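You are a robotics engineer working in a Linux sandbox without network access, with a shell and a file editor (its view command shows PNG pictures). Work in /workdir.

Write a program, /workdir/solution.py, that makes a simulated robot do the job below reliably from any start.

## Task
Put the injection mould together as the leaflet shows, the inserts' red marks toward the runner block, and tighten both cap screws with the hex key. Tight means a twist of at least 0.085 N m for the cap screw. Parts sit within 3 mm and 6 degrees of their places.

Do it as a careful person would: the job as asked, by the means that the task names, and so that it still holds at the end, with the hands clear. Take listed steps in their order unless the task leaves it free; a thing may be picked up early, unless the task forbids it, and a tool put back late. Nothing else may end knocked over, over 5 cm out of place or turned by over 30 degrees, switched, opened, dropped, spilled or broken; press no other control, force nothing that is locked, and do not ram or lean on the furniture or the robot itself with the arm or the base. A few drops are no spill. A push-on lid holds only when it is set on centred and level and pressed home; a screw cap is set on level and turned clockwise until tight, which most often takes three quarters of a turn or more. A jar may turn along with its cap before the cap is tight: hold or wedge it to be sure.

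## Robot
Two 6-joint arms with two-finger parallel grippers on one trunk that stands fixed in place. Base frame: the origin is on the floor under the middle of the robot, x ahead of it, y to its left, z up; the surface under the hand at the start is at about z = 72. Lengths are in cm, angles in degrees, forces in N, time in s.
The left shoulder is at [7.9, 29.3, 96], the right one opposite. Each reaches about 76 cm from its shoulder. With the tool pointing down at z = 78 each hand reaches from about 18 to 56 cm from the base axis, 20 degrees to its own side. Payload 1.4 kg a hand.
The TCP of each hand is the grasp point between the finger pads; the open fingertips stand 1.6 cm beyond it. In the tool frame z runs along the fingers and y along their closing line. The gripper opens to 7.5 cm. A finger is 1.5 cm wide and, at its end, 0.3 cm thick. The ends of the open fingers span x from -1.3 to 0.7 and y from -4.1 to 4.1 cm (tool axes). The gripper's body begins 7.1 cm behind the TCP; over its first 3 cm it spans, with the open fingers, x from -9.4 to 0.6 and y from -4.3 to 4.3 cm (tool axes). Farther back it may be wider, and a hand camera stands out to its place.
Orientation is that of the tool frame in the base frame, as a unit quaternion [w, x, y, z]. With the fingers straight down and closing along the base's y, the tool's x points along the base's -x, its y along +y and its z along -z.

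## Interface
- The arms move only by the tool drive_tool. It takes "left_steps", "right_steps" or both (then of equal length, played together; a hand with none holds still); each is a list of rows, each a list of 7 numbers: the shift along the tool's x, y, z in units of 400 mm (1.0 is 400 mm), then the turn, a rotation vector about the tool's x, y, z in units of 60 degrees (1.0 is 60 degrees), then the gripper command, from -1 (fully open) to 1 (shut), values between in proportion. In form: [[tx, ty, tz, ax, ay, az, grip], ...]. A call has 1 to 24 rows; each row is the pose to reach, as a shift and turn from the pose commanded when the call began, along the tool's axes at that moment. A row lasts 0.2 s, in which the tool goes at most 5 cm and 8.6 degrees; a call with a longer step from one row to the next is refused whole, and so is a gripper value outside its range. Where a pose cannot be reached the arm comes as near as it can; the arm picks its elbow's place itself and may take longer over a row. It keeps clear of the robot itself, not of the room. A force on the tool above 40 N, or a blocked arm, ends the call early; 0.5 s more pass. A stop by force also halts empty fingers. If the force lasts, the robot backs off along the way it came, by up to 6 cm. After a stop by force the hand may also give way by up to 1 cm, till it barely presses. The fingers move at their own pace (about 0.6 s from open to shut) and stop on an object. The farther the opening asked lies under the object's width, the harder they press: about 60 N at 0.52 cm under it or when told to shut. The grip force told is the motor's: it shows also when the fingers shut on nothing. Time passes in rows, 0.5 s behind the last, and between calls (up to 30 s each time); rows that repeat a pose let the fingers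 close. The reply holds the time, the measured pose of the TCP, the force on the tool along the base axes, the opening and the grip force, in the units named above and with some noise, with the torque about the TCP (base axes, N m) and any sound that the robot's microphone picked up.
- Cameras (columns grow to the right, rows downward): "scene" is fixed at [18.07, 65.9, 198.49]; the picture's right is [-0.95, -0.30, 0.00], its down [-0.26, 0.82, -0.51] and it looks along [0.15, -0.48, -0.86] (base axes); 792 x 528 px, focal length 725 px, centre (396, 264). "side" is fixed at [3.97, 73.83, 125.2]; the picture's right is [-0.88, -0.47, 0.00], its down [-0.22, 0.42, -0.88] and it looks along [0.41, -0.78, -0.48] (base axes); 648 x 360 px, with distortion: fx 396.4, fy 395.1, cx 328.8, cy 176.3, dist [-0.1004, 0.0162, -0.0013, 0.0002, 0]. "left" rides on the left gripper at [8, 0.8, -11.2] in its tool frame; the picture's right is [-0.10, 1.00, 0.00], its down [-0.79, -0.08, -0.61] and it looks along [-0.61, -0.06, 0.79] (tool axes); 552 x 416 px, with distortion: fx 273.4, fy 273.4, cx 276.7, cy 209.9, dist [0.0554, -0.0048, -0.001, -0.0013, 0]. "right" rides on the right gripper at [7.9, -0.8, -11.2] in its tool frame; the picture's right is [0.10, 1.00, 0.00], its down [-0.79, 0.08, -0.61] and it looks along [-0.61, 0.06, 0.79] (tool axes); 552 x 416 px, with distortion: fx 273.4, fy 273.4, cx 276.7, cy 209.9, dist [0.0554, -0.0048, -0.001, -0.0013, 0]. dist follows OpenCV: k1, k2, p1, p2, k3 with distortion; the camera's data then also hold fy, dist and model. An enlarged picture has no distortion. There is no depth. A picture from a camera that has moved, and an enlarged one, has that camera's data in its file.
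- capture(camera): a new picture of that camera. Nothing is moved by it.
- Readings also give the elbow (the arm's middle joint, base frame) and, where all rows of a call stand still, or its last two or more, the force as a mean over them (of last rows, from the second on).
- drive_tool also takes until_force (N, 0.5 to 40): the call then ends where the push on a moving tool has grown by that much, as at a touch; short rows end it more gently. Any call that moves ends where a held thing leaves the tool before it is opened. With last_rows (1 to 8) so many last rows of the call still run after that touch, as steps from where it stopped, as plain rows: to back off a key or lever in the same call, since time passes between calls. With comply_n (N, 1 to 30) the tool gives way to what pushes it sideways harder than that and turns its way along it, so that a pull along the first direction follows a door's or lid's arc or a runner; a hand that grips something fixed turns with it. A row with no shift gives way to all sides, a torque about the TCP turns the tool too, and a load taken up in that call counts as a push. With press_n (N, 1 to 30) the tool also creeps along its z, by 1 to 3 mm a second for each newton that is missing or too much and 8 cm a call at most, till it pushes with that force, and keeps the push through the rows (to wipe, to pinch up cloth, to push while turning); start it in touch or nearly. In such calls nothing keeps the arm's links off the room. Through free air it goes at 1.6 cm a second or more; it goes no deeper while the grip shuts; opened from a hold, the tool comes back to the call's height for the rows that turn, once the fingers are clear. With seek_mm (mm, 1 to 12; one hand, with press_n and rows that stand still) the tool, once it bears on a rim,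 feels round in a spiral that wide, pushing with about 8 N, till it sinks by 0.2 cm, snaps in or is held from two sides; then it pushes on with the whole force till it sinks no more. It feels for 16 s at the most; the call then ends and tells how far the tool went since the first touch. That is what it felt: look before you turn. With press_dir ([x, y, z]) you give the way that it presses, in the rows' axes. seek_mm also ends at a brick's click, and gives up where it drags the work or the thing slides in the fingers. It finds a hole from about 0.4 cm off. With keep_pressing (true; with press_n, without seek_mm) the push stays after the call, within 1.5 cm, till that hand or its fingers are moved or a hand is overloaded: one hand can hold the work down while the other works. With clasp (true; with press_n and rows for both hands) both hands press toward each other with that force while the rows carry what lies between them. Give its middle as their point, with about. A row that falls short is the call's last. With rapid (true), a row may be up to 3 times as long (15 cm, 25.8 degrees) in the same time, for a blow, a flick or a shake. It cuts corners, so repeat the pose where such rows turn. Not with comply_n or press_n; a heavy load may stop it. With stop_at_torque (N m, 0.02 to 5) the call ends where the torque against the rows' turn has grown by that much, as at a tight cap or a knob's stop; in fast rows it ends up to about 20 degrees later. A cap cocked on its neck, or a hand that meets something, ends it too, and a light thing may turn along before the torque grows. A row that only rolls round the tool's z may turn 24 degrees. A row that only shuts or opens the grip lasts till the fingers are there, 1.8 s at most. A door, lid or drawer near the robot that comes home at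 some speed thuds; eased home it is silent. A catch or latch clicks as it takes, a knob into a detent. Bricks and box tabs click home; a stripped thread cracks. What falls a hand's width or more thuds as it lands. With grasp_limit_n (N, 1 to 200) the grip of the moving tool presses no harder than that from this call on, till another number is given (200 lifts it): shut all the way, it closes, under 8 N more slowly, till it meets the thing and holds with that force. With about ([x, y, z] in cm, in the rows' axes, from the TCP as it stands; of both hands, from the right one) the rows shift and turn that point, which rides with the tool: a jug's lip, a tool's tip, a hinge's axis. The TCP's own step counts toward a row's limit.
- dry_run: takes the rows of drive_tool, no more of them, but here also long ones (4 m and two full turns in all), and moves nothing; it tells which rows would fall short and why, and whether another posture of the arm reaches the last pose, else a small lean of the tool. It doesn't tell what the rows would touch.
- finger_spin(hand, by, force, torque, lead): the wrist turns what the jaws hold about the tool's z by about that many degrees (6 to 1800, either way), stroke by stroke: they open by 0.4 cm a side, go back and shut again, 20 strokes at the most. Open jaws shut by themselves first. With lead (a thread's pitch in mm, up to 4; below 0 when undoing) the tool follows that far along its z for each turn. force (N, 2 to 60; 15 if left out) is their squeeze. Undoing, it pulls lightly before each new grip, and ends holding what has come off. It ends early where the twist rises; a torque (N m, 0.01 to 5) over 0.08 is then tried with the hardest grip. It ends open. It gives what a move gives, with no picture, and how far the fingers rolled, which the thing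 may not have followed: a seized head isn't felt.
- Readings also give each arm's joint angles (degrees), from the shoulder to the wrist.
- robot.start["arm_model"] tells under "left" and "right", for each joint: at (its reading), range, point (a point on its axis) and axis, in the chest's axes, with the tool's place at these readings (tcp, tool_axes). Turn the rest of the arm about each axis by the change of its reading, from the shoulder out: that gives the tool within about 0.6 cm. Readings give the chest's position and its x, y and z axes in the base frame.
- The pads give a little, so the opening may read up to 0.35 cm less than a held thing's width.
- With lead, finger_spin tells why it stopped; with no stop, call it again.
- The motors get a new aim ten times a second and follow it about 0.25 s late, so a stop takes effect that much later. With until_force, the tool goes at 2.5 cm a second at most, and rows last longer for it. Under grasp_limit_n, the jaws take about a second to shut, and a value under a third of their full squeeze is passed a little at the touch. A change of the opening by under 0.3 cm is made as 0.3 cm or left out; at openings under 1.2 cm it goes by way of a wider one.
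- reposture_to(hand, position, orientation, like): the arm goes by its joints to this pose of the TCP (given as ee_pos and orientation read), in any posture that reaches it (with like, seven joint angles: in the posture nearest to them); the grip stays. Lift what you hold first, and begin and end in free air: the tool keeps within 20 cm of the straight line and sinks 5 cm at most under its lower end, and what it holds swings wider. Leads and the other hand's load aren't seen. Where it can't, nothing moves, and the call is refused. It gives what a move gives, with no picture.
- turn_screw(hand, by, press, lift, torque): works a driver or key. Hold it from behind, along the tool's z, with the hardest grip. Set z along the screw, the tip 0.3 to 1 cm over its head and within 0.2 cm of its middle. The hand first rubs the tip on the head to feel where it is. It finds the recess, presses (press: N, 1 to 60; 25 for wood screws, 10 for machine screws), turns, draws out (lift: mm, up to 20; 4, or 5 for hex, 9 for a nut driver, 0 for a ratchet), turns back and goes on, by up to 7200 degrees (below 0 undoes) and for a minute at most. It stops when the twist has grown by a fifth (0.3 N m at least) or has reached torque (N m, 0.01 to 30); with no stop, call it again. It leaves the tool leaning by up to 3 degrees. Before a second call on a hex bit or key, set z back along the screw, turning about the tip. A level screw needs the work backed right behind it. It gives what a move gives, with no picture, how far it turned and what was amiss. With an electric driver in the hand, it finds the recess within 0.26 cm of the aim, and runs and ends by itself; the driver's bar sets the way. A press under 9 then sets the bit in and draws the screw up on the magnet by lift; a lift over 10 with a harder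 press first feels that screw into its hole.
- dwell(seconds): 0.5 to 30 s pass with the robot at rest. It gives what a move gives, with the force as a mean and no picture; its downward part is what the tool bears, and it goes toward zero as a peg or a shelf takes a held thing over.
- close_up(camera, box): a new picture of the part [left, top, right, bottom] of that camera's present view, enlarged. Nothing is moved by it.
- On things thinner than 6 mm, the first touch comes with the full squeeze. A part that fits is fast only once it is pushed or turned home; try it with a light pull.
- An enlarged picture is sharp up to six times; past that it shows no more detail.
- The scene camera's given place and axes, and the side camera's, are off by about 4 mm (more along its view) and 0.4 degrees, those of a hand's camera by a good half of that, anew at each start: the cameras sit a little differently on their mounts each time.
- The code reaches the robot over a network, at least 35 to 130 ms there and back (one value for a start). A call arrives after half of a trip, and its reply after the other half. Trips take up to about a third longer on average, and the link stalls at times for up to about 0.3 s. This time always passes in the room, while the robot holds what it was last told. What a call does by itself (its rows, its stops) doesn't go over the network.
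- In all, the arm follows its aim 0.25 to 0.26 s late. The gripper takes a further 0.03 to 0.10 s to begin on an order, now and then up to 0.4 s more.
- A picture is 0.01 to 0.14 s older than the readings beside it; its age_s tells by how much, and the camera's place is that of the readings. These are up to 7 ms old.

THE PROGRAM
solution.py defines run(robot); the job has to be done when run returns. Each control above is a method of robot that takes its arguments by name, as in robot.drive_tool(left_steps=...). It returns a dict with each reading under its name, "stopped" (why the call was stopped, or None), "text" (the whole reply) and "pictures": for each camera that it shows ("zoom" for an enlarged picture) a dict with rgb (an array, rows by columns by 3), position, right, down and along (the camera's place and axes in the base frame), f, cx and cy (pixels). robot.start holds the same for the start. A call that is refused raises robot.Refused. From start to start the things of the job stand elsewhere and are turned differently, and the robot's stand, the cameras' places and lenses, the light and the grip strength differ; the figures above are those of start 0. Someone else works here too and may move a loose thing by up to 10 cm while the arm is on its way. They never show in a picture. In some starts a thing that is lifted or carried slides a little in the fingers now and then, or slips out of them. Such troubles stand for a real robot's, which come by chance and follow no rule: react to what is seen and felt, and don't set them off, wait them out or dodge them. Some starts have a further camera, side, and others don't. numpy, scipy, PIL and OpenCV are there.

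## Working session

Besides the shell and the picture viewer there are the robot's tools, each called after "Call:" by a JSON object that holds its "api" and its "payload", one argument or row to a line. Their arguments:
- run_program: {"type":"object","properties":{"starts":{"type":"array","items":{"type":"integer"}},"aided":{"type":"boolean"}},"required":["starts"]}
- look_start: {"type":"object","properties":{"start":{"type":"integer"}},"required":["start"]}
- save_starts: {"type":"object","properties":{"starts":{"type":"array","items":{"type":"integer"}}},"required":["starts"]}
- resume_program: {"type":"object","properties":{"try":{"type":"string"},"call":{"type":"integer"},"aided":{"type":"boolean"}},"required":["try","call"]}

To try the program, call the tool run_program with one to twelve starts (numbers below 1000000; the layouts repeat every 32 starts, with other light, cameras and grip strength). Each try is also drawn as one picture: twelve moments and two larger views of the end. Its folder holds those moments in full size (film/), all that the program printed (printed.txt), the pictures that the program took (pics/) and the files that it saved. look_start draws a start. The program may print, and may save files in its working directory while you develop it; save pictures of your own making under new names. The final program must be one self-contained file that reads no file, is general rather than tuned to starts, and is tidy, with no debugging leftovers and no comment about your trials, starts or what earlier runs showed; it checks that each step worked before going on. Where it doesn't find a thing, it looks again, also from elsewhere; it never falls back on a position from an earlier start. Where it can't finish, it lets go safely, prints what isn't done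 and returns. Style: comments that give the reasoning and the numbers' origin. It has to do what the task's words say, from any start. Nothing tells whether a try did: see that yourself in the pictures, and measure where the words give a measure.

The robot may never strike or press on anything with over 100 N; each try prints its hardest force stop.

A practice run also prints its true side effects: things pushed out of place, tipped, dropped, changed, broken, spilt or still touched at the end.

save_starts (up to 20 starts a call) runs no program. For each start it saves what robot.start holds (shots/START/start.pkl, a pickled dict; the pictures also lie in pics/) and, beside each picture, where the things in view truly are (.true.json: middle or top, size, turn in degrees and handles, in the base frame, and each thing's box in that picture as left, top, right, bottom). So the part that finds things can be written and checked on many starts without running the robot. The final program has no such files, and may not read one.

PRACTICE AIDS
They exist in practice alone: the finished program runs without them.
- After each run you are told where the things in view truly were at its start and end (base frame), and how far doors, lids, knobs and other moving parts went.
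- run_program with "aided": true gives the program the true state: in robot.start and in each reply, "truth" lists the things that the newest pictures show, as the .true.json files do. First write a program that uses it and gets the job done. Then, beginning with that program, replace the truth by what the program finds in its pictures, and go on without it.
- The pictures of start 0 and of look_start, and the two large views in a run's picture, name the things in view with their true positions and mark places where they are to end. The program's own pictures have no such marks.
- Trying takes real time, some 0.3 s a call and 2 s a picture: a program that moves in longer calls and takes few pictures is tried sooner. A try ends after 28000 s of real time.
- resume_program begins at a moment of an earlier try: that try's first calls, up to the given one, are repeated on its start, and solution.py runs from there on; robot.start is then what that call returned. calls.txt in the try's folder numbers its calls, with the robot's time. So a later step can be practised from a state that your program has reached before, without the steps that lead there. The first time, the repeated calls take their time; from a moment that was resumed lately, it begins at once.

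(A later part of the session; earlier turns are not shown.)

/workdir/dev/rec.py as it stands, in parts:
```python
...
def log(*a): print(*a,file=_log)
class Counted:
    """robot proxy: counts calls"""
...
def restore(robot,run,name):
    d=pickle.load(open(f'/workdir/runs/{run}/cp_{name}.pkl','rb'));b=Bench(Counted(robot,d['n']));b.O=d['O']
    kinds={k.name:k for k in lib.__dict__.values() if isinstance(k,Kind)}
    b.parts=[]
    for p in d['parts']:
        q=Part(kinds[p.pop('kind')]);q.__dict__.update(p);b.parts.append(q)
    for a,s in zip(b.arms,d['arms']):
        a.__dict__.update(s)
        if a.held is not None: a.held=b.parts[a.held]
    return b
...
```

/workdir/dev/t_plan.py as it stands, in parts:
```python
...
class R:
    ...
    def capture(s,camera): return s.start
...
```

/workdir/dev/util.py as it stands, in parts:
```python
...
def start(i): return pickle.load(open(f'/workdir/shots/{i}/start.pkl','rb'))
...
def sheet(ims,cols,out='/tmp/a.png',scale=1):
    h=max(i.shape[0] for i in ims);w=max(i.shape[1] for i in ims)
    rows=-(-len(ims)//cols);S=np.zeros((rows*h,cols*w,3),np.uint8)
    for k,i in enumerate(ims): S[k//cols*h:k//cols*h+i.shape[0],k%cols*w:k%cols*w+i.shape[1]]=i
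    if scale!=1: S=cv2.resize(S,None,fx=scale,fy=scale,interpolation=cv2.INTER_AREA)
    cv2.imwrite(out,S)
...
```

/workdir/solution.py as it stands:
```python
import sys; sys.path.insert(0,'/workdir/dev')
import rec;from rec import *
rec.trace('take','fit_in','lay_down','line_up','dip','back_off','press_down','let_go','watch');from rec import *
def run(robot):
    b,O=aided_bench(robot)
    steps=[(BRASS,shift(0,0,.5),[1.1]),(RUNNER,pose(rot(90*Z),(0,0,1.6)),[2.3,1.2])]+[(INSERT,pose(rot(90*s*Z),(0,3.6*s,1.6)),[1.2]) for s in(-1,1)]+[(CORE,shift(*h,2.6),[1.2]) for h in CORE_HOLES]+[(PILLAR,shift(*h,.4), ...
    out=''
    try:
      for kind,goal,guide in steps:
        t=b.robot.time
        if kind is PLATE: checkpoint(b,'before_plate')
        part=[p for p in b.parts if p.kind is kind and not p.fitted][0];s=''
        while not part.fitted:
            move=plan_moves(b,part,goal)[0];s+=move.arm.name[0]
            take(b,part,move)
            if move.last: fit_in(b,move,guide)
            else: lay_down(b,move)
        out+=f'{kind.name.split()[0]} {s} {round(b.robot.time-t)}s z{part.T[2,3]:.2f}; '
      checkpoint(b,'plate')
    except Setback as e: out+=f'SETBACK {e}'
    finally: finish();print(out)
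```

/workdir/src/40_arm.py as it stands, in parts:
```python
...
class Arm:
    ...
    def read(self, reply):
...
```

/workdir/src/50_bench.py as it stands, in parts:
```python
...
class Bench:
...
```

Call:
{"api": "run_program", "payload": {
  "starts": [23,6,7,10,20,9],
  "aided": true
}}

```text
start 23: the program crashed; ended at 0 s after 1 calls; force stops 0; side effects: none; picture: runs/014_start23/film.png
truly, at the start (base frame, cm): guide pillar middle [49.0, 34.5, 76.0], turned -90.0 degrees; guide pillar middle [49.0, 30.0, 76.0], turned -90.0 degrees; guide pillar middle [49.0, 25.5, 76.0], turned -90.0 degrees; guide pillar middle [49.0, 21.0, 76.0], turned -90.0 degrees; brass sprue pin middle [41.5, 20.6, 74.9], turned -90.0 degrees; runner block middle [26.5, -1.8, 74.0], turned -100.0 degrees; cavity insert middle [55.4, 26.3, 74.0], turned -3.0 degrees; cavity insert middle [58.4, 43.6, 73.2], turned -132.0 degrees; core pin middle [44.9, 38.2, 74.1], turned -124.0 degrees; core pin middle [48.2, 6.8, 74.1], turned 128.0 degrees; core pin middle [37.6, 20.0, 74.1], turned 27.0 degrees; core pin middle [26.6, 25.6, 74.1], turned 15.0 degrees; mould plate middle [49.6, -43.4, 73.5], turned -2.0 degrees; sprue bush middle [32.0, -35.0, 75.4], turned -90.0 degrees; locating ring middle [25.4, -38.2, 73.3], turned 176.0 degrees; cap screw middle [39.6, -20.9, 73.2], turned 50.0 degrees
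truly, at the end (base frame, cm): guide pillar middle [49.0, 34.5, 76.0], turned -90.0 degrees; guide pillar middle [49.0, 30.0, 76.0], turned -90.0 degrees; guide pillar middle [49.0, 25.5, 76.0], turned -90.0 degrees; guide pillar middle [49.0, 21.0, 76.0], turned -90.0 degrees; brass sprue pin middle [41.5, 20.6, 74.9], turned -90.0 degrees; runner block middle [26.5, -1.8, 74.0], turned -100.0 degrees; cavity insert middle [55.4, 26.3, 74.0], turned -3.0 degrees; cavity insert middle [58.4, 43.6, 73.2], turned -132.0 degrees; core pin middle [44.9, 38.2, 74.1], turned -124.0 degrees; core pin middle [48.2, 6.8, 74.1], turned 128.0 degrees; core pin middle [37.6, 20.0, 74.1], turned 27.0 degrees; core pin middle [26.6, 25.6, 74.1], turned 15.0 degrees; mould plate middle [49.6, -43.4, 73.5], turned -2.0 degrees; sprue bush middle [32.0, -35.0, 75.4], turned -90.0 degrees; locating ring middle [25.4, -38.2, 73.3], turned 176.0 degrees; cap screw middle [39.6, -20.9, 73.2], turned 50.0 degrees
Traceback (most recent call last):
  File "solution.py", line 5, in run
    b,O=aided_bench(robot)
        ~~~~~~~~~~~^^^^^^^
  File "/workdir/dev/rec.py", line 50, in aided_bench
    O=truth_origin(robot);b=Bench(Counted(robot))
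                            ~~~~~^^^^^^^^^^^^^^^^
  File "/workdir/src/50_bench.py", line 15, in __init__
    self.arms = [Arm(robot, "left"), Arm(robot, "right")]
                 ~~~^^^^^^^^^^^^^^^
  File "/workdir/src/40_arm.py", line 72, in __init__
    self.read(robot.capture(camera=name))
    ~~~~~~~~~^^^^^^^^^^^^^^^^^^^^^^^^^^^^
  File "/workdir/src/40_arm.py", line 87, in read
    angles, side = reply[self.name + "_joint angles"], self.side
                   ~~~~~^^^^^^^^^^^^^^^^^^^^^^^^^^^^^
KeyError: 'left_joint angles'

start 6: the program crashed; ended at 0 s after 1 calls; force stops 0; side effects: none; picture: runs/014_start6/film.png
truly, at the start (base frame, cm): guide pillar middle [49.0, 29.5, 76.0], turned -90.0 degrees; guide pillar middle [49.0, 25.0, 76.0], turned -90.0 degrees; guide pillar middle [49.0, 20.5, 76.0], turned -90.0 degrees; guide pillar middle [49.0, 16.0, 76.0], turned -90.0 degrees; brass sprue pin middle [41.5, 15.6, 74.9], turned -90.0 degrees; runner block middle [58.1, 19.2, 73.2], turned -10.0 degrees; cavity insert middle [24.0, 2.5, 74.0], turned -67.0 degrees; cavity insert middle [25.3, 12.0, 74.0], turned -174.0 degrees; core pin middle [51.7, 29.5, 74.1], turned -151.0 degrees; core pin middle [47.1, 33.0, 74.1], turned 69.0 degrees; core pin middle [55.9, 28.3, 74.1], turned 46.0 degrees; core pin middle [51.6, 2.0, 74.1], turned -14.0 degrees; mould plate middle [54.6, -41.3, 73.5], turned 10.0 degrees; sprue bush middle [32.0, -40.0, 75.4], turned -90.0 degrees; locating ring middle [50.1, -30.8, 73.3], turned -36.0 degrees; cap screw middle [26.2, -54.6, 72.4], turned -149.0 degrees
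truly, at the end (base frame, cm): guide pillar middle [49.0, 29.5, 76.0], turned -90.0 degrees; guide pillar middle [49.0, 25.0, 76.0], turned -90.0 degrees; guide pillar middle [49.0, 20.5, 76.0], turned -90.0 degrees; guide pillar middle [49.0, 16.0, 76.0], turned -90.0 degrees; brass sprue pin middle [41.5, 15.6, 74.9], turned -90.0 degrees; runner block middle [58.1, 19.2, 73.2], turned -10.0 degrees; cavity insert middle [24.0, 2.5, 74.0], turned -67.0 degrees; cavity insert middle [25.3, 12.0, 74.0], turned -174.0 degrees; core pin middle [51.7, 29.5, 74.1], turned -151.0 degrees; core pin middle [47.1, 33.0, 74.1], turned 69.0 degrees; core pin middle [55.9, 28.3, 74.1], turned 46.0 degrees; core pin middle [51.6, 2.0, 74.1], turned -14.0 degrees; mould plate middle [54.6, -41.3, 73.5], turned 10.0 degrees; sprue bush middle [32.0, -40.0, 75.4], turned -90.0 degrees; locating ring middle [50.1, -30.8, 73.3], turned -36.0 degrees; cap screw middle [26.2, -54.6, 72.4], turned -149.0 degrees
Traceback (most recent call last):
  File "solution.py", line 5, in run
    b,O=aided_bench(robot)
        ~~~~~~~~~~~^^^^^^^
  File "/workdir/dev/rec.py", line 50, in aided_bench
    O=truth_origin(robot);b=Bench(Counted(robot))
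                            ~~~~~^^^^^^^^^^^^^^^^
  File "/workdir/src/50_bench.py", line 15, in __init__
    self.arms = [Arm(robot, "left"), Arm(robot, "right")]
                 ~~~^^^^^^^^^^^^^^^
  File "/workdir/src/40_arm.py", line 72, in __init__
    self.read(robot.capture(camera=name))
    ~~~~~~~~~^^^^^^^^^^^^^^^^^^^^^^^^^^^^
  File "/workdir/src/40_arm.py", line 87, in read
    angles, side = reply[self.name + "_joint angles"], self.side
                   ~~~~~^^^^^^^^^^^^^^^^^^^^^^^^^^^^^
KeyError: 'left_joint angles'

start 7: the program crashed; ended at 0 s after 1 calls; force stops 0; side effects: none; picture: runs/014_start7/film.png
truly, at the start (base frame, cm): guide pillar middle [54.0, 34.5, 76.0], turned -90.0 degrees; guide pillar middle [54.0, 30.0, 76.0], turned -90.0 degrees; guide pillar middle [54.0, 25.5, 76.0], turned -90.0 degrees; guide pillar middle [54.0, 21.0, 76.0], turned -90.0 degrees; brass sprue pin middle [46.5, 20.6, 74.9], turned -90.0 degrees; runner block middle [34.8, 13.8, 74.0], turned 134.0 degrees; cavity insert middle [43.7, 12.5, 74.0], turned -160.0 degrees; cavity insert middle [53.7, 6.3, 74.0], turned 168.0 degrees; core pin middle [61.2, 33.2, 74.1], turned 39.0 degrees; core pin middle [32.1, 26.2, 74.1], turned 14.0 degrees; core pin middle [48.0, 42.2, 73.3], turned 55.0 degrees; core pin middle [55.8, 41.5, 73.3], turned 19.0 degrees; mould plate middle [55.0, -42.1, 73.5], turned -107.0 degrees; sprue bush middle [37.0, -35.0, 75.4], turned -90.0 degrees; locating ring middle [32.4, -36.5, 73.3], turned -158.0 degrees; cap screw middle [49.4, -23.0, 73.2], turned -90.0 degrees
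truly, at the end (base frame, cm): guide pillar middle [54.0, 34.5, 76.0], turned -90.0 degrees; guide pillar middle [54.0, 30.0, 76.0], turned -90.0 degrees; guide pillar middle [54.0, 25.5, 76.0], turned -90.0 degrees; guide pillar middle [54.0, 21.0, 76.0], turned -90.0 degrees; brass sprue pin middle [46.5, 20.6, 74.9], turned -90.0 degrees; runner block middle [34.8, 13.8, 74.0], turned 134.0 degrees; cavity insert middle [43.7, 12.5, 74.0], turned -160.0 degrees; cavity insert middle [53.7, 6.3, 74.0], turned 168.0 degrees; core pin middle [61.2, 33.2, 74.1], turned 39.0 degrees; core pin middle [32.1, 26.2, 74.1], turned 14.0 degrees; core pin middle [48.0, 42.2, 73.3], turned 55.0 degrees; core pin middle [55.8, 41.5, 73.3], turned 19.0 degrees; mould plate middle [55.0, -42.1, 73.5], turned -107.0 degrees; sprue bush middle [37.0, -35.0, 75.4], turned -90.0 degrees; locating ring middle [32.4, -36.5, 73.3], turned -158.0 degrees; cap screw middle [49.4, -23.0, 73.2], turned -90.0 degrees
Traceback (most recent call last):
  File "solution.py", line 5, in run
    b,O=aided_bench(robot)
        ~~~~~~~~~~~^^^^^^^
  File "/workdir/dev/rec.py", line 50, in aided_bench
    O=truth_origin(robot);b=Bench(Counted(robot))
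                            ~~~~~^^^^^^^^^^^^^^^^
  File "/workdir/src/50_bench.py", line 15, in __init__
    self.arms = [Arm(robot, "left"), Arm(robot, "right")]
                 ~~~^^^^^^^^^^^^^^^
  File "/workdir/src/40_arm.py", line 72, in __init__
    self.read(robot.capture(camera=name))
    ~~~~~~~~~^^^^^^^^^^^^^^^^^^^^^^^^^^^^
  File "/workdir/src/40_arm.py", line 87, in read
    angles, side = reply[self.name + "_joint angles"], self.side
                   ~~~~~^^^^^^^^^^^^^^^^^^^^^^^^^^^^^
KeyError: 'left_joint angles'

start 10: the program crashed; ended at 0 s after 1 calls; force stops 0; side effects: none; picture: runs/014_start10/film.png
truly, at the start (base frame, cm): guide pillar middle [54.0, 29.5, 76.0], turned -90.0 degrees; guide pillar middle [54.0, 25.0, 76.0], turned -90.0 degrees; guide pillar middle [54.0, 20.5, 76.0], turned -90.0 degrees; guide pillar middle [54.0, 16.0, 76.0], turned -90.0 degrees; brass sprue pin middle [46.5, 15.6, 74.9], turned -90.0 degrees; runner block middle [43.6, 8.6, 74.0], turned -94.0 degrees; cavity insert middle [30.1, 15.4, 74.0], turned 55.0 degrees; cavity insert middle [59.0, 8.3, 74.0], turned 44.0 degrees; core pin middle [31.5, 35.0, 73.3], turned 129.0 degrees; core pin middle [37.2, 17.5, 74.1], turned 23.0 degrees; core pin middle [38.4, 13.7, 74.1], turned 18.0 degrees; core pin middle [51.9, 35.5, 73.3], turned -141.0 degrees; mould plate middle [54.5, -47.8, 73.5], turned -2.0 degrees; sprue bush middle [37.0, -40.0, 75.4], turned -90.0 degrees; locating ring middle [36.8, -25.9, 73.3], turned -113.0 degrees; cap screw middle [36.9, -13.2, 73.2], turned 92.0 degrees
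truly, at the end (base frame, cm): guide pillar middle [54.0, 29.5, 76.0], turned -90.0 degrees; guide pillar middle [54.0, 25.0, 76.0], turned -90.0 degrees; guide pillar middle [54.0, 20.5, 76.0], turned -90.0 degrees; guide pillar middle [54.0, 16.0, 76.0], turned -90.0 degrees; brass sprue pin middle [46.5, 15.6, 74.9], turned -90.0 degrees; runner block middle [43.6, 8.6, 74.0], turned -94.0 degrees; cavity insert middle [30.1, 15.4, 74.0], turned 55.0 degrees; cavity insert middle [59.0, 8.3, 74.0], turned 44.0 degrees; core pin middle [31.5, 35.0, 73.3], turned 129.0 degrees; core pin middle [37.2, 17.5, 74.1], turned 23.0 degrees; core pin middle [38.4, 13.7, 74.1], turned 18.0 degrees; core pin middle [51.9, 35.5, 73.3], turned -141.0 degrees; mould plate middle [54.5, -47.8, 73.5], turned -2.0 degrees; sprue bush middle [37.0, -40.0, 75.4], turned -90.0 degrees; locating ring middle [36.8, -25.9, 73.3], turned -113.0 degrees; cap screw middle [36.9, -13.2, 73.2], turned 92.0 degrees
Traceback (most recent call last):
  File "solution.py", line 5, in run
    b,O=aided_bench(robot)
        ~~~~~~~~~~~^^^^^^^
  File "/workdir/dev/rec.py", line 50, in aided_bench
    O=truth_origin(robot);b=Bench(Counted(robot))
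                            ~~~~~^^^^^^^^^^^^^^^^
  File "/workdir/src/50_bench.py", line 15, in __init__
    self.arms = [Arm(robot, "left"), Arm(robot, "right")]
                 ~~~^^^^^^^^^^^^^^^
  File "/workdir/src/40_arm.py", line 72, in __init__
    self.read(robot.capture(camera=name))
    ~~~~~~~~~^^^^^^^^^^^^^^^^^^^^^^^^^^^^
  File "/workdir/src/40_arm.py", line 87, in read
    angles, side = reply[self.name + "_joint angles"], self.side
                   ~~~~~^^^^^^^^^^^^^^^^^^^^^^^^^^^^^
KeyError: 'left_joint angles'

start 20: the program crashed; ended at 0 s after 1 calls; force stops 0; side effects: none; picture: runs/014_start20/film.png
truly, at the start (base frame, cm): guide pillar middle [54.0, 34.5, 76.0], turned -90.0 degrees; guide pillar middle [54.0, 30.0, 76.0], turned -90.0 degrees; guide pillar middle [54.0, 25.5, 76.0], turned -90.0 degrees; guide pillar middle [54.0, 21.0, 76.0], turned -90.0 degrees; brass sprue pin middle [46.5, 20.6, 74.9], turned -90.0 degrees; runner block middle [32.9, 11.7, 74.0], turned 83.0 degrees; cavity insert middle [36.6, 24.9, 74.0], turned 128.0 degrees; cavity insert middle [47.4, 11.1, 74.0], turned -162.0 degrees; core pin middle [27.5, 15.5, 73.3], turned 38.0 degrees; core pin middle [61.3, 28.3, 74.1], turned 159.0 degrees; core pin middle [42.4, 9.5, 74.1], turned 34.0 degrees; core pin middle [59.9, 32.7, 74.1], turned 58.0 degrees; mould plate middle [58.2, -35.1, 73.5], turned -89.0 degrees; sprue bush middle [37.0, -35.0, 75.4], turned -90.0 degrees; locating ring middle [43.0, -25.7, 73.3], turned 137.0 degrees; cap screw middle [37.7, -21.6, 73.2], turned 115.0 degrees
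truly, at the end (base frame, cm): guide pillar middle [54.0, 34.5, 76.0], turned -90.0 degrees; guide pillar middle [54.0, 30.0, 76.0], turned -90.0 degrees; guide pillar middle [54.0, 25.5, 76.0], turned -90.0 degrees; guide pillar middle [54.0, 21.0, 76.0], turned -90.0 degrees; brass sprue pin middle [46.5, 20.6, 74.9], turned -90.0 degrees; runner block middle [32.9, 11.7, 74.0], turned 83.0 degrees; cavity insert middle [36.6, 24.9, 74.0], turned 128.0 degrees; cavity insert middle [47.4, 11.1, 74.0], turned -162.0 degrees; core pin middle [27.5, 15.5, 73.3], turned 38.0 degrees; core pin middle [61.3, 28.3, 74.1], turned 159.0 degrees; core pin middle [42.4, 9.5, 74.1], turned 34.0 degrees; core pin middle [59.9, 32.7, 74.1], turned 58.0 degrees; mould plate middle [58.2, -35.1, 73.5], turned -89.0 degrees; sprue bush middle [37.0, -35.0, 75.4], turned -90.0 degrees; locating ring middle [43.0, -25.7, 73.3], turned 137.0 degrees; cap screw middle [37.7, -21.6, 73.2], turned 115.0 degrees
Traceback (most recent call last):
  File "solution.py", line 5, in run
    b,O=aided_bench(robot)
        ~~~~~~~~~~~^^^^^^^
  File "/workdir/dev/rec.py", line 50, in aided_bench
    O=truth_origin(robot);b=Bench(Counted(robot))
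                            ~~~~~^^^^^^^^^^^^^^^^
  File "/workdir/src/50_bench.py", line 15, in __init__
    self.arms = [Arm(robot, "left"), Arm(robot, "right")]
                 ~~~^^^^^^^^^^^^^^^
  File "/workdir/src/40_arm.py", line 72, in __init__
    self.read(robot.capture(camera=name))
    ~~~~~~~~~^^^^^^^^^^^^^^^^^^^^^^^^^^^^
  File "/workdir/src/40_arm.py", line 87, in read
    angles, side = reply[self.name + "_joint angles"], self.side
                   ~~~~~^^^^^^^^^^^^^^^^^^^^^^^^^^^^^
KeyError: 'left_joint angles'

start 9: the program crashed; ended at 0 s after 1 calls; force stops 0; side effects: none; picture: runs/014_start9/film.png
truly, at the start (base frame, cm): guide pillar middle [59.0, 24.5, 76.0], turned -90.0 degrees; guide pillar middle [59.0, 20.0, 76.0], turned -90.0 degrees; guide pillar middle [59.0, 15.5, 76.0], turned -90.0 degrees; guide pillar middle [59.0, 11.0, 76.0], turned -90.0 degrees; brass sprue pin middle [51.5, 10.6, 74.9], turned -90.0 degrees; runner block middle [42.9, 16.3, 74.0], turned 131.0 degrees; cavity insert middle [33.7, 18.2, 74.0], turned 43.0 degrees; cavity insert middle [59.8, -5.1, 74.0], turned 75.0 degrees; core pin middle [46.1, 5.9, 74.1], turned 28.0 degrees; core pin middle [31.7, -3.5, 73.3], turned 55.0 degrees; core pin middle [61.8, 0.1, 74.1], turned -87.0 degrees; core pin middle [42.2, 34.4, 73.3], turned -154.0 degrees; mould plate middle [53.5, -56.3, 73.5], turned -23.0 degrees; sprue bush middle [42.0, -45.0, 75.4], turned -90.0 degrees; locating ring middle [51.1, -37.2, 73.3], turned -45.0 degrees; cap screw middle [35.4, -32.4, 73.2], turned 57.0 degrees
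truly, at the end (base frame, cm): guide pillar middle [59.0, 24.5, 76.0], turned -90.0 degrees; guide pillar middle [59.0, 20.0, 76.0], turned -90.0 degrees; guide pillar middle [59.0, 15.5, 76.0], turned -90.0 degrees; guide pillar middle [59.0, 11.0, 76.0], turned -90.0 degrees; brass sprue pin middle [51.5, 10.6, 74.9], turned -90.0 degrees; runner block middle [42.9, 16.3, 74.0], turned 131.0 degrees; cavity insert middle [33.7, 18.2, 74.0], turned 43.0 degrees; cavity insert middle [59.8, -5.1, 74.0], turned 75.0 degrees; core pin middle [46.1, 5.9, 74.1], turned 28.0 degrees; core pin middle [31.7, -3.5, 73.3], turned 55.0 degrees; core pin middle [61.8, 0.1, 74.1], turned -87.0 degrees; core pin middle [42.2, 34.4, 73.3], turned -154.0 degrees; mould plate middle [53.5, -56.3, 73.5], turned -23.0 degrees; sprue bush middle [42.0, -45.0, 75.4], turned -90.0 degrees; locating ring middle [51.1, -37.2, 73.3], turned -45.0 degrees; cap screw middle [35.4, -32.4, 73.2], turned 57.0 degrees
Traceback (most recent call last):
  File "solution.py", line 5, in run
    b,O=aided_bench(robot)
        ~~~~~~~~~~~^^^^^^^
  File "/workdir/dev/rec.py", line 50, in aided_bench
    O=truth_origin(robot);b=Bench(Counted(robot))
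                            ~~~~~^^^^^^^^^^^^^^^^
  File "/workdir/src/50_bench.py", line 15, in __init__
    self.arms = [Arm(robot, "left"), Arm(robot, "right")]
                 ~~~^^^^^^^^^^^^^^^
  File "/workdir/src/40_arm.py", line 72, in __init__
    self.read(robot.capture(camera=name))
    ~~~~~~~~~^^^^^^^^^^^^^^^^^^^^^^^^^^^^
  File "/workdir/src/40_arm.py", line 87, in read
    angles, side = reply[self.name + "_joint angles"], self.side
                   ~~~~~^^^^^^^^^^^^^^^^^^^^^^^^^^^^^
KeyError: 'left_joint angles'
```

```bash
cd /workdir && ./p - <<'E'
def sub(path,a,b,count=1):
    s=open(path).read();assert a in s,(path,a);open(path,'w').write(s.replace(a,b,count))
sub('src/40_arm.py','''        self.read(robot.capture(camera=name))
        self.lens = self.reply["pictures"][name]
''','''        self.read(robot.start)
        self.lens = robot.start["pictures"][name]
''')
sub('dev/rec.py',"b=Bench(Counted(robot,d['n']));b.O=d['O']","c=Counted(robot,d['n']);c.start=start(0);b=Bench(c);b.O=d['O']")
sub('solution.py',"    finally:","    except Exception: out+=crash()\n    finally:")
open('dev/rec.py','a').write('''def crash():
    import traceback;t=traceback.format_exc();log(t);return 'CRASH '+' | '.join(l.strip() for l in t.splitlines()[-4:] if '^^' not in l)
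''')
E
cat > dev/ed.py <<'E'
def sub(path,a,b,count=1):
    path='/workdir/'+path;s=open(path).read();assert a in s,(path,a);open(path,'w').write(s.replace(a,b,count))
def between(path,a,b,new):
    """replace from the start of a up to (not including) b; b=None: to the end"""
    path='/workdir/'+path;s=open(path).read();i=s.index(a);j=len(s) if b is None else s.index(b,i+1);open(path,'w').write(s[:i]+new+s[j:])
E
```

```text
(no output)
```

Call:
{"api": "run_program", "payload": {
  "starts": [23,10,7],
  "aided": true
}}

```text
start 23: the program ran to its end; ended at 158 s after 134 calls; force stops 0; side effects: mould runner is still touched; picture: runs/015_start23/film.png
truly, at the start (base frame, cm): guide pillar middle [49.0, 34.5, 76.0], turned -90.0 degrees; guide pillar middle [49.0, 30.0, 76.0], turned -90.0 degrees; guide pillar middle [49.0, 25.5, 76.0], turned -90.0 degrees; guide pillar middle [49.0, 21.0, 76.0], turned -90.0 degrees; brass sprue pin middle [41.5, 20.6, 74.9], turned -90.0 degrees; runner block middle [26.5, -1.8, 74.0], turned -100.0 degrees; cavity insert middle [55.4, 26.3, 74.0], turned -3.0 degrees; cavity insert middle [58.4, 43.6, 73.2], turned -132.0 degrees; core pin middle [44.9, 38.2, 74.1], turned -124.0 degrees; core pin middle [48.2, 6.8, 74.1], turned 128.0 degrees; core pin middle [37.6, 20.0, 74.1], turned 27.0 degrees; core pin middle [26.6, 25.6, 74.1], turned 15.0 degrees; mould plate middle [49.6, -43.4, 73.5], turned -2.0 degrees; sprue bush middle [32.0, -35.0, 75.4], turned -90.0 degrees; locating ring middle [25.4, -38.2, 73.3], turned 176.0 degrees; cap screw middle [39.6, -20.9, 73.2], turned 50.0 degrees
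truly, at the end (base frame, cm): guide pillar middle [49.0, 34.5, 76.0], turned -90.0 degrees; guide pillar middle [49.0, 30.0, 76.0], turned -90.0 degrees; guide pillar middle [49.0, 25.5, 76.0], turned -90.0 degrees; guide pillar middle [49.0, 21.0, 76.0], turned -90.0 degrees; brass sprue pin middle [39.4, -4.5, 75.0], turned -165.0 degrees; runner block middle [39.2, -4.6, 76.8], turned -90.0 degrees; cavity insert middle [55.4, 26.3, 74.0], turned -3.0 degrees; cavity insert middle [58.4, 43.6, 73.2], turned -132.0 degrees; core pin middle [48.2, 6.8, 74.1], turned 128.0 degrees; core pin middle [37.6, 20.0, 74.1], turned 27.0 degrees; core pin middle [26.6, 25.6, 74.1], turned 15.0 degrees; mould plate middle [49.6, -43.4, 73.5], turned -2.0 degrees; sprue bush middle [32.0, -35.0, 75.4], turned -90.0 degrees; locating ring middle [25.4, -38.2, 73.3], turned 176.0 degrees; cap screw middle [39.6, -20.9, 73.2], turned 50.0 degrees; cap screw middle [42.6, -21.3, 73.2], turned -130.0 degrees
brass l 36s z0.47; SETBACK the runner block doesn't go in

start 10: the program ran to its end; ended at 603 s after 516 calls; force stops 0; side effects: mould core2 is still touched; picture: runs/015_start10/film.png
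truly, at the start (base frame, cm): guide pillar middle [54.0, 29.5, 76.0], turned -90.0 degrees; guide pillar middle [54.0, 25.0, 76.0], turned -90.0 degrees; guide pillar middle [54.0, 20.5, 76.0], turned -90.0 degrees; guide pillar middle [54.0, 16.0, 76.0], turned -90.0 degrees; brass sprue pin middle [46.5, 15.6, 74.9], turned -90.0 degrees; runner block middle [43.6, 8.6, 74.0], turned -94.0 degrees; cavity insert middle [30.1, 15.4, 74.0], turned 55.0 degrees; cavity insert middle [59.0, 8.3, 74.0], turned 44.0 degrees; core pin middle [31.5, 35.0, 73.3], turned 129.0 degrees; core pin middle [37.2, 17.5, 74.1], turned 23.0 degrees; core pin middle [38.4, 13.7, 74.1], turned 18.0 degrees; core pin middle [51.9, 35.5, 73.3], turned -141.0 degrees; mould plate middle [54.5, -47.8, 73.5], turned -2.0 degrees; sprue bush middle [37.0, -40.0, 75.4], turned -90.0 degrees; locating ring middle [36.8, -25.9, 73.3], turned -113.0 degrees; cap screw middle [36.9, -13.2, 73.2], turned 92.0 degrees
truly, at the end (base frame, cm): guide pillar middle [54.0, 29.5, 76.0], turned -90.0 degrees; guide pillar middle [54.0, 25.0, 76.0], turned -90.0 degrees; guide pillar middle [54.0, 20.5, 76.0], turned -90.0 degrees; guide pillar middle [54.0, 16.0, 76.0], turned -90.0 degrees; brass sprue pin middle [44.4, -9.5, 75.0], turned -75.0 degrees; runner block middle [44.4, -9.5, 75.6], turned -90.0 degrees; cavity insert middle [44.4, -13.1, 75.6], turned -90.0 degrees; cavity insert middle [44.4, -5.9, 75.6], turned 90.0 degrees; core pin middle [45.3, -13.8, 76.7], turned 26.0 degrees; core pin middle [45.3, -5.2, 76.7], turned -106.0 degrees; core pin middle [43.5, -13.7, 78.9], turned -165.0 degrees; core pin middle [51.9, 35.5, 73.3], turned -141.0 degrees; mould plate middle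 [54.5, -47.8, 73.5], turned -2.0 degrees; sprue bush middle [37.0, -40.0, 75.4], turned -90.0 degrees; locating ring middle [36.8, -25.9, 73.3], turned -113.0 degrees; cap screw middle [37.0, -13.2, 73.2], turned 20.0 degrees
brass lr 70s z0.46; runner r 73s z1.56; cavity lr 87s z1.63; cavity lr 84s z1.62; core lr 72s z2.61; core l 47s z2.62; SETBACK the core pin doesn't go in

start 7: the program ran to its end; ended at 356 s after 279 calls; force stops 0; side effects: none; picture: runs/015_start7/film.png
truly, at the start (base frame, cm): guide pillar middle [54.0, 34.5, 76.0], turned -90.0 degrees; guide pillar middle [54.0, 30.0, 76.0], turned -90.0 degrees; guide pillar middle [54.0, 25.5, 76.0], turned -90.0 degrees; guide pillar middle [54.0, 21.0, 76.0], turned -90.0 degrees; brass sprue pin middle [46.5, 20.6, 74.9], turned -90.0 degrees; runner block middle [34.8, 13.8, 74.0], turned 134.0 degrees; cavity insert middle [43.7, 12.5, 74.0], turned -160.0 degrees; cavity insert middle [53.7, 6.3, 74.0], turned 168.0 degrees; core pin middle [61.2, 33.2, 74.1], turned 39.0 degrees; core pin middle [32.1, 26.2, 74.1], turned 14.0 degrees; core pin middle [48.0, 42.2, 73.3], turned 55.0 degrees; core pin middle [55.8, 41.5, 73.3], turned 19.0 degrees; mould plate middle [55.0, -42.1, 73.5], turned -107.0 degrees; sprue bush middle [37.0, -35.0, 75.4], turned -90.0 degrees; locating ring middle [32.4, -36.5, 73.3], turned -158.0 degrees; cap screw middle [49.4, -23.0, 73.2], turned -90.0 degrees
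truly, at the end (base frame, cm): guide pillar middle [54.0, 34.5, 76.0], turned -90.0 degrees; guide pillar middle [54.0, 30.0, 76.0], turned -90.0 degrees; guide pillar middle [54.0, 25.5, 76.0], turned -90.0 degrees; guide pillar middle [54.0, 21.0, 76.0], turned -90.0 degrees; runner block middle [44.5, -4.5, 75.6], turned 90.0 degrees; cavity insert middle [44.5, -8.1, 75.6], turned -90.0 degrees; cavity insert middle [44.5, -0.9, 75.6], turned 90.0 degrees; core pin middle [61.2, 33.2, 74.1], turned 39.0 degrees; core pin middle [32.1, 26.2, 74.1], turned 14.0 degrees; core pin middle [48.0, 42.2, 73.3], turned 55.0 degrees; core pin middle [55.8, 41.5, 73.3], turned 19.0 degrees; mould plate middle [55.0, -42.1, 73.5], turned -107.0 degrees; sprue bush middle [37.0, -35.0, 75.4], turned -90.0 degrees; locating ring middle [32.4, -36.5, 73.3], turned -158.0 degrees; cap screw middle [49.4, -23.0, 73.2], turned -90.0 degrees; cap screw middle [30.5, -22.7, 73.2], turned -177.0 degrees
brass l 40s z0.48; runner r 94s z1.57; cavity lr 90s z1.63; cavity lr 95s z1.62; SETBACK the core pin isn't where it was
```

```bash
cd /workdir && awk '/> fit_in/{n++} n==2' runs/015_start23/log.txt | cut -c1-150 | grep -v -e '^  look' -e '^> ' -e '^  track'| head -70; echo; tail -60 runs/015_start10/log.txt | cut -c1-150 | grep -v -e '^> ' ; tail -5 runs/015_start7/log.txt
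```

```text
    follow 16 [-13.3   16.34 -34.74  19.23  -0.42  22.77] err [ 0.1  -0.19  0.27 -0.03  0.12 -0.57] tip [-0.14  0.09  0.04]
< watch [-0.15  0.19  5.55] [-0.76 -0.36] -90.6 [-3.3, -2.4, -3.4] t 75.8
    follow 3 [-0.57  1.46  0.21 -1.78  0.83  1.19] err [ 0.19  0.23  0.09  0.19 -0.12  0.01] tip [-0.23 -0.02 -0.19]
< watch [-0.06  0.06  4.15] [0.04 0.45] -89.7 [-1.5, -0.2, -2.4] t 78.0
    jerk [-0.22 -0.29 -0.32] -> [ 0.02 -0.02  0.07 -0.21 -0.29 -0.4 ]
< watch [0.04 0.04 4.14] [-0.19  0.19] -90.1 [1.0, 1.0, -2.1] t 79.2
    jerk [-0.11 -0.    0.  ] -> [-0.   -0.01 -0.   -0.1  -0.    0.  ]
< watch [0.09 0.07 4.13] [-0.24  0.1 ] -90.1 [0.6, -0.7, -1.6] t 80.4
< line_up [0.09 0.07 4.13] [-0.24  0.1 ] -90.1 [0.6, -0.7, -1.6] t 80.4
< dip [-0.16 -0.05  3.68] [-0.75  0.91] -90.3 [-6.1, -3.8, 3.3] t 85.4
< watch [-0.09 -0.03  3.72] [-1.03  0.8 ] -90.5 [-6.1, -3.8, 3.3] t 85.4
    jerk [-1.09  0.    0.46] -> [ 0.09 -0.14  0.02 -0.31 -0.01  0.6 ]
< watch [-0.04 -0.05  3.72] [-0.79  0.58] -89.7 [0.6, 0.0, -1.4] t 86.6
    jerk [-0.97  0.   -0.28] -> [ 0.02  0.04 -0.04 -0.1   0.07 -0.29]
< watch [ 0.01 -0.01  3.73] [-1.02  0.55] -90.1 [0.0, -0.8, -1.1] t 87.8
    jerk [-0.87  0.07  0.  ] -> [-0.08  0.03 -0.07 -0.08  0.01 -0.  ]
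< watch [0.08 0.08 3.72] [-0.18  0.42] -90.0 [-2.4, -2.0, -1.4] t 89.0
    follow 1 [ 0.02  0.1   0.86 -1.42 -0.08  0.  ] err [-0.02 -0.13 -0.79  1.1   0.08 -0.01] tip [0.02 0.02 0.44]
< watch [0.14 0.1  3.71] [-0.5   0.29] -90.1 [0.3, -0.1, 1.1] t 90.5
    jerk [-0.52  0.    0.  ] -> [ 0.03 -0.06  0.05 -0.17  0.01  0.  ]
< watch [0.2  0.14 3.71] [-0.36  0.2 ] -90.0 [1.3, 1.4, -0.6] t 91.7
    jerk [-0.38  0.    0.  ] -> [-0.04  0.   -0.04 -0.54 -0.01 -0.  ]
< watch [0.45 0.3  3.67] [-0.19 -0.31] -90.0 [-0.1, -0.4, -2.1] t 92.9
    jerk [0.25 0.   0.  ] -> [-0.    0.07 -0.09  0.43  0.    0.  ]
< watch [0.36 0.24 3.7 ] [-0.34 -0.07] -90.1 [-2.7, -1.1, -2.1] t 94.1
< line_up [0.36 0.24 3.7 ] [-0.34 -0.07] -90.1 [-2.7, -1.1, -2.1] t 94.1
< dip [-0.15 -0.08  2.54] [-1.21  1.44] -89.8 [-4.9, -3.3, 3.2] t 99.1
< watch [-0.18 -0.06  2.67] [-0.87  2.21] -90.0 [-4.9, -3.3, 3.2] t 99.1
< back_off [0.15 0.21 3.36] [-0.1   1.22] -90.0 [4.5, 1.7, -3.5] t 100.7
< watch [0.17 0.11 3.19] [-0.32  0.59] -89.8 [4.5, 1.7, -3.5] t 100.7
< line_up [0.17 0.11 3.19] [-0.32  0.59] -89.8 [4.5, 1.7, -3.5] t 100.7
< dip [-0.16 -0.1   2.49] [-0.97  1.6 ] -89.6 [-3.6, -3.8, 2.9] t 105.9
< watch [-0.17 -0.03  2.65] [-0.52  2.24] -89.6 [-3.6, -3.8, 2.9] t 105.9
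< back_off [0.16 0.21 3.33] [0.17 1.34] -89.6 [2.9, 1.6, -3.4] t 107.5
< watch [0.16 0.12 3.16] [-0.37  0.74] -89.7 [2.9, 1.6, -3.4] t 107.5
    jerk [ 0.21 -0.11 -0.3 ] -> [-0.05 -0.01  0.08 -0.01 -0.08 -0.31]
< watch [0.17 0.11 3.17] [-0.47  0.75] -90.0 [1.5, 0.8, -2.3] t 108.7
    jerk [ 0.19 -0.   -0.  ] -> [ 0.02  0.03 -0.07  0.31 -0.03  0.01]
< watch [0.11 0.07 3.19] [-0.57  0.93] -90.1 [0.3, -0.3, -0.9] t 109.9
< line_up [0.11 0.07 3.19] [-0.57  0.93] -90.1 [0.3, -0.3, -0.9] t 109.9
< dip [-0.16 -0.08  2.52] [-1.08  1.72] -90.1 [-3.3, -2.0, 3.5] t 115.0
< watch [-0.19 -0.05  2.67] [-0.77  2.44] -90.0 [-3.3, -2.0, 3.5] t 115.0
< back_off [0.16 0.17 3.38] [-0.01  1.49] -90.1 [4.3, 2.8, -2.9] t 116.6
< watch [0.16 0.12 3.2 ] [-0.39  0.82] -90.0 [4.3, 2.8, -2.9] t 116.6
    jerk [-0.04 -0.2  -0.  ] -> [-0.01  0.09 -0.11 -0.1  -0.2   0.  ]
< watch [0.29 0.15 3.19] [-0.46  0.6 ] -90.0 [-0.2, 0.4, -1.9] t 117.8
    jerk [ 0.21 -0.07 -0.  ] -> [-0.02 -0.02  0.03  0.05 -0.    0.01]
< watch [0.25 0.12 3.2 ] [-0.48  0.66] -90.0 [1.6, 1.0, -1.7] t 119.0
    jerk [ 0.1  -0.07  0.  ] -> [ 0.03  0.04 -0.03  0.05 -0.19 -0.01]
< watch [0.28 0.07 3.19] [-0.45  0.58] -90.1 [0.6, 0.5, -1.5] t 120.2
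    jerk [0.08 0.12 0.  ] -> [-0.   -0.01  0.    0.01  0.1   0.  ]
< watch [0.27 0.07 3.2 ] [-0.6   0.61] -90.1 [0.6, 0.5, -1.1] t 121.4
    jerk [0.06 0.12 0.14] -> [-0.04 -0.    0.    0.01  0.18  0.1 ]
< watch [0.23 0.11 3.22] [-0.49  0.72] -90.0 [0.0, -0.7, -2.5] t 122.6
< line_up [0.23 0.11 3.22] [-0.49  0.72] -90.0 [0.0, -0.7, -2.5] t 122.6
< dip [-0.12 -0.05  2.53] [-1.13  1.67] -89.9 [-4.8, -2.9, 3.1] t 127.7
< watch [-0.12 -0.05  2.66] [-0.76  2.36] -89.9 [-4.8, -2.9, 3.1] t 127.7
< back_off [0.26 0.18 3.42] [0.03 1.37] -90.0 [3.2, 2.4, -3.0] t 130.7
< watch [0.25 0.12 3.23] [-0.46  0.72] -90.0 [3.2, 2.4, -3.0] t 130.7
    jerk [ 0.    0.26 -0.  ] -> [-0.04  0.04  0.01 -0.02  0.32 -0.01]
< watch [0.18 0.24 3.24] [-0.21  0.92] -89.9 [0.8, 0.7, -1.3] t 131.9
    jerk [ 0.06 -0.15 -0.  ] -> [-0.02  0.07 -0.12  0.1  -0.21  0.  ]
< watch [0.21 0.19 3.25] [-0.31  0.85] -89.9 [0.1, -0.1, -1.9] t 133.1
< line_up [0.21 0.19 3.25] [-0.31  0.85] -89.9 [0.1, -0.1, -1.9] t 133.1
< dip [-0.18 -0.07  2.51] [-0.97  2.04] -89.7 [-4.0, -3.2, 2.7] t 138.2
< watch [-0.15  0.01  2.63] [-0.47  2.65] -90.0 [-4.0, -3.2, 2.7] t 138.2
< press_down [-0.09  0.14  2.72] [0.96 0.07] -90.0 [6.5, 2.9, 3.5] t 142.0
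< watch [-0.13  0.    2.66] [1.21 0.23] -90.0 [6.5, 2.9, 3.5] t 142.0
< back_off [0.14 0.17 3.29] [ 1.85 -0.39] -90.0 [3.7, 3.3, -4.4] t 143.9
< watch [0.16 0.16 3.2 ] [ 1.41 -0.95] -90.1 [3.7, 3.3, -4.4] t 143.9

  track #235 core pin True 1.00/22 [-0.08  0.    0.   -0.01 -0.17  0.  ]
< watch [-0.91 -4.26  3.09] [ 0.35 -0.17] -15.3 [7.4, 2.1, 1.0] t 576.2
< press_down [-0.93 -4.24  2.93] [0.27 0.41] -15.3 [-5.7, -3.1, 4.7] t 579.3
  look  right t=579.3 ok=True 254/290 [ 0.02 -0.02 -0.16  0.02 -0.06 -0.06]
  track #236 core pin True 1.00/22 [-0.09  0.01 -0.   -0.01 -0.05  0.01]
< watch [-0.92 -4.26  3.08] [0.28 0.46] -15.2 [-5.7, -3.1, 4.7] t 579.3
< press_down [-0.88 -4.28  3.04] [0.31 0.4 ] -15.3 [5.5, 1.5, 8.4] t 582.4
  look  right t=582.4 ok=True 252/293 [ 0.05  0.01 -0.01 -0.03  0.06 -0.01]
  track #237 core pin True 1.00/22 [-0.08  0.    0.   -0.01 -0.19  0.  ]
< watch [-0.92 -4.26  3.06] [0.32 0.32] -15.3 [5.5, 1.5, 8.4] t 582.4
    follow 3 [-0.03 -1.69 -1.37  3.06 -0.    0.03] err [-0.02 -0.01  0.07  0.05  0.09 -0.02] tip [-0.05 -0.01  0.  ]
  look  right t=584.3 ok=True 313/396 [-0.14  0.03  0.11 -0.03  0.14 -0.18]
  track #238 core pin True 0.79/34 [-0.07  0.    0.   -0.04 -0.42 -0.  ]
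< watch [-0.85 -4.26  4.87] [0.38 0.36] -15.2 [1.3, 0.5, -0.3] t 584.3
    follow 2 [ 0.19  0.6   0.16 -1.   -0.46 -0.08] err [-0.04  0.19  0.42 -0.1  -0.02  0.07] tip [-0.21 -0.11 -0.26]
  look  right t=585.8 ok=True 253/310 [-0.05 -0.05  0.01 -0.07 -0.29  0.21]
  track #239 core pin True 0.79/34 [-0.07 -0.   -0.   -0.02 -0.4  -0.  ]
< watch [-0.92 -4.43  3.96] [-0.18  0.19] -15.2 [-0.3, -1.0, -0.9] t 585.8
    jerk [-0.24  0.34  0.  ] -> [-0.11 -0.03 -0.01 -0.29  0.3   0.  ]
  look  right t=586.9 ok=True 270/329 [ 0.05  0.03  0.03  0.02  0.06 -0.06]
  track #240 core pin True 0.79/34 [-0.07  0.    0.   -0.03 -0.4   0.  ]
< watch [-0.82 -4.31  3.95] [0.21 0.04] -15.3 [2.5, 0.9, -0.6] t 586.9
< line_up [-0.82 -4.31  3.95] [0.21 0.04] -15.3 [2.5, 0.9, -0.6] t 586.9
< dip [-0.99 -4.38  3.03] [0.06 0.76] -15.4 [-6.1, -3.1, 3.2] t 591.8
  look  right t=591.8 ok=True 250/287 [-0.02  0.09 -0.1  -0.03 -0.11 -0.06]
  track #241 core pin True 1.00/22 [-0.08  0.   -0.   -0.01 -0.15  0.  ]
< watch [-0.93 -4.29  3.12] [0.15 0.88] -15.3 [-6.1, -3.1, 3.2] t 591.8
< press_down [-0.84 -4.09  3.  ] [0.73 0.41] -15.3 [6.6, 1.4, 9.2] t 595.1
  look  right t=595.1 ok=True 241/301 [ 0.06 -0.17 -0.08  0.01  0.16  0.21]
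  track #242 core pin True 1.00/22 [-0.08  0.01 -0.   -0.01 -0.12  0.01]
< watch [-0.93 -4.25  3.09] [0.72 0.6 ] -15.5 [6.6, 1.4, 9.2] t 595.1
< press_down [-0.96 -4.25  3.08] [0.71 0.65] -15.5 [2.5, -0.3, 7.4] t 598.2
  look  right t=598.2 ok=True 253/290 [-0.03 -0.   -0.01 -0.05 -0.    0.02]
  track #243 core pin True 1.00/22 [-0.08  0.    0.   -0.01 -0.2   0.  ]
< watch [-0.93 -4.25  3.08] [0.73 0.56] -15.6 [2.5, -0.3, 7.4] t 598.2
< press_down [-0.91 -4.25  3.07] [0.75 0.52] -15.6 [4.9, 0.0, 9.2] t 601.4
  look  right t=601.4 ok=True 259/292 [ 0.01 -0.01  0.   -0.03  0.02  0.01]
  track #244 core pin True 1.00/22 [-0.08  0.    0.   -0.01 -0.18  0.  ]
< watch [-0.93 -4.25  3.07] [0.78 0.55] -15.6 [4.9, 0.0, 9.2] t 601.4
    follow 3 [-0.03 -1.68 -1.35  3.04 -0.01  0.03] err [-0.21 -0.15  0.31 -0.16  0.2  -0.03] tip [-0.01 -0.1   0.  ]
  look  right t=603.2 ok=True 308/392 [-0.03  0.07  0.13  0.15  0.21 -0.36]
  track #245 core pin True 0.79/34 [-0.07  0.    0.   -0.05 -0.5  -0.  ]
< watch [-0.91 -4.27  4.87] [0.84 0.53] -15.5 [3.4, 0.5, -0.5] t 603.2
  track #126 core pin True 0.68/143 [ 0.   -0.02  0.02  0.04 -0.2  -0.  ]
    follow 2 [ 0.03 -0.87  2.89 -1.74 -0.26  0.15] err [ 0.08  0.07  0.19 -0.09  0.06  0.34] tip [-0.11  0.11 -0.15]
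  track #127 core pin True 0.56/146 [-0.06 -0.01 -0.01  0.07  0.01 -0.  ]
    follow 3 [ 0.05  1.11  1.01 -2.4  -0.08 -0.48] err [ 0.01 -0.09 -0.1   0.2   0.06 -0.22] tip [0.02 0.02 0.13]
  track #128 core pin False 0.45/152 [0. 0. 0. 0. 0. 0.]
```

```bash
cd /workdir && ./p - <<'E'
import cv2,glob
from util import sheet
def g(r,n): return cv2.imread(glob.glob(f'/workdir/runs/{r}/dbg/{n:04d}*')[0])
fs=sorted(glob.glob('/workdir/runs/015_start23/dbg/*'));print(fs[-1])
n=len(fs)
sheet([g('015_start10',238),g('015_start10',244),g('015_start7',126),g('015_start7',128),g('015_start23',n-1),g('015_start23',n-4)],3)
E
```

```text
/workdir/runs/015_start23/dbg/0062_track.jpg
```

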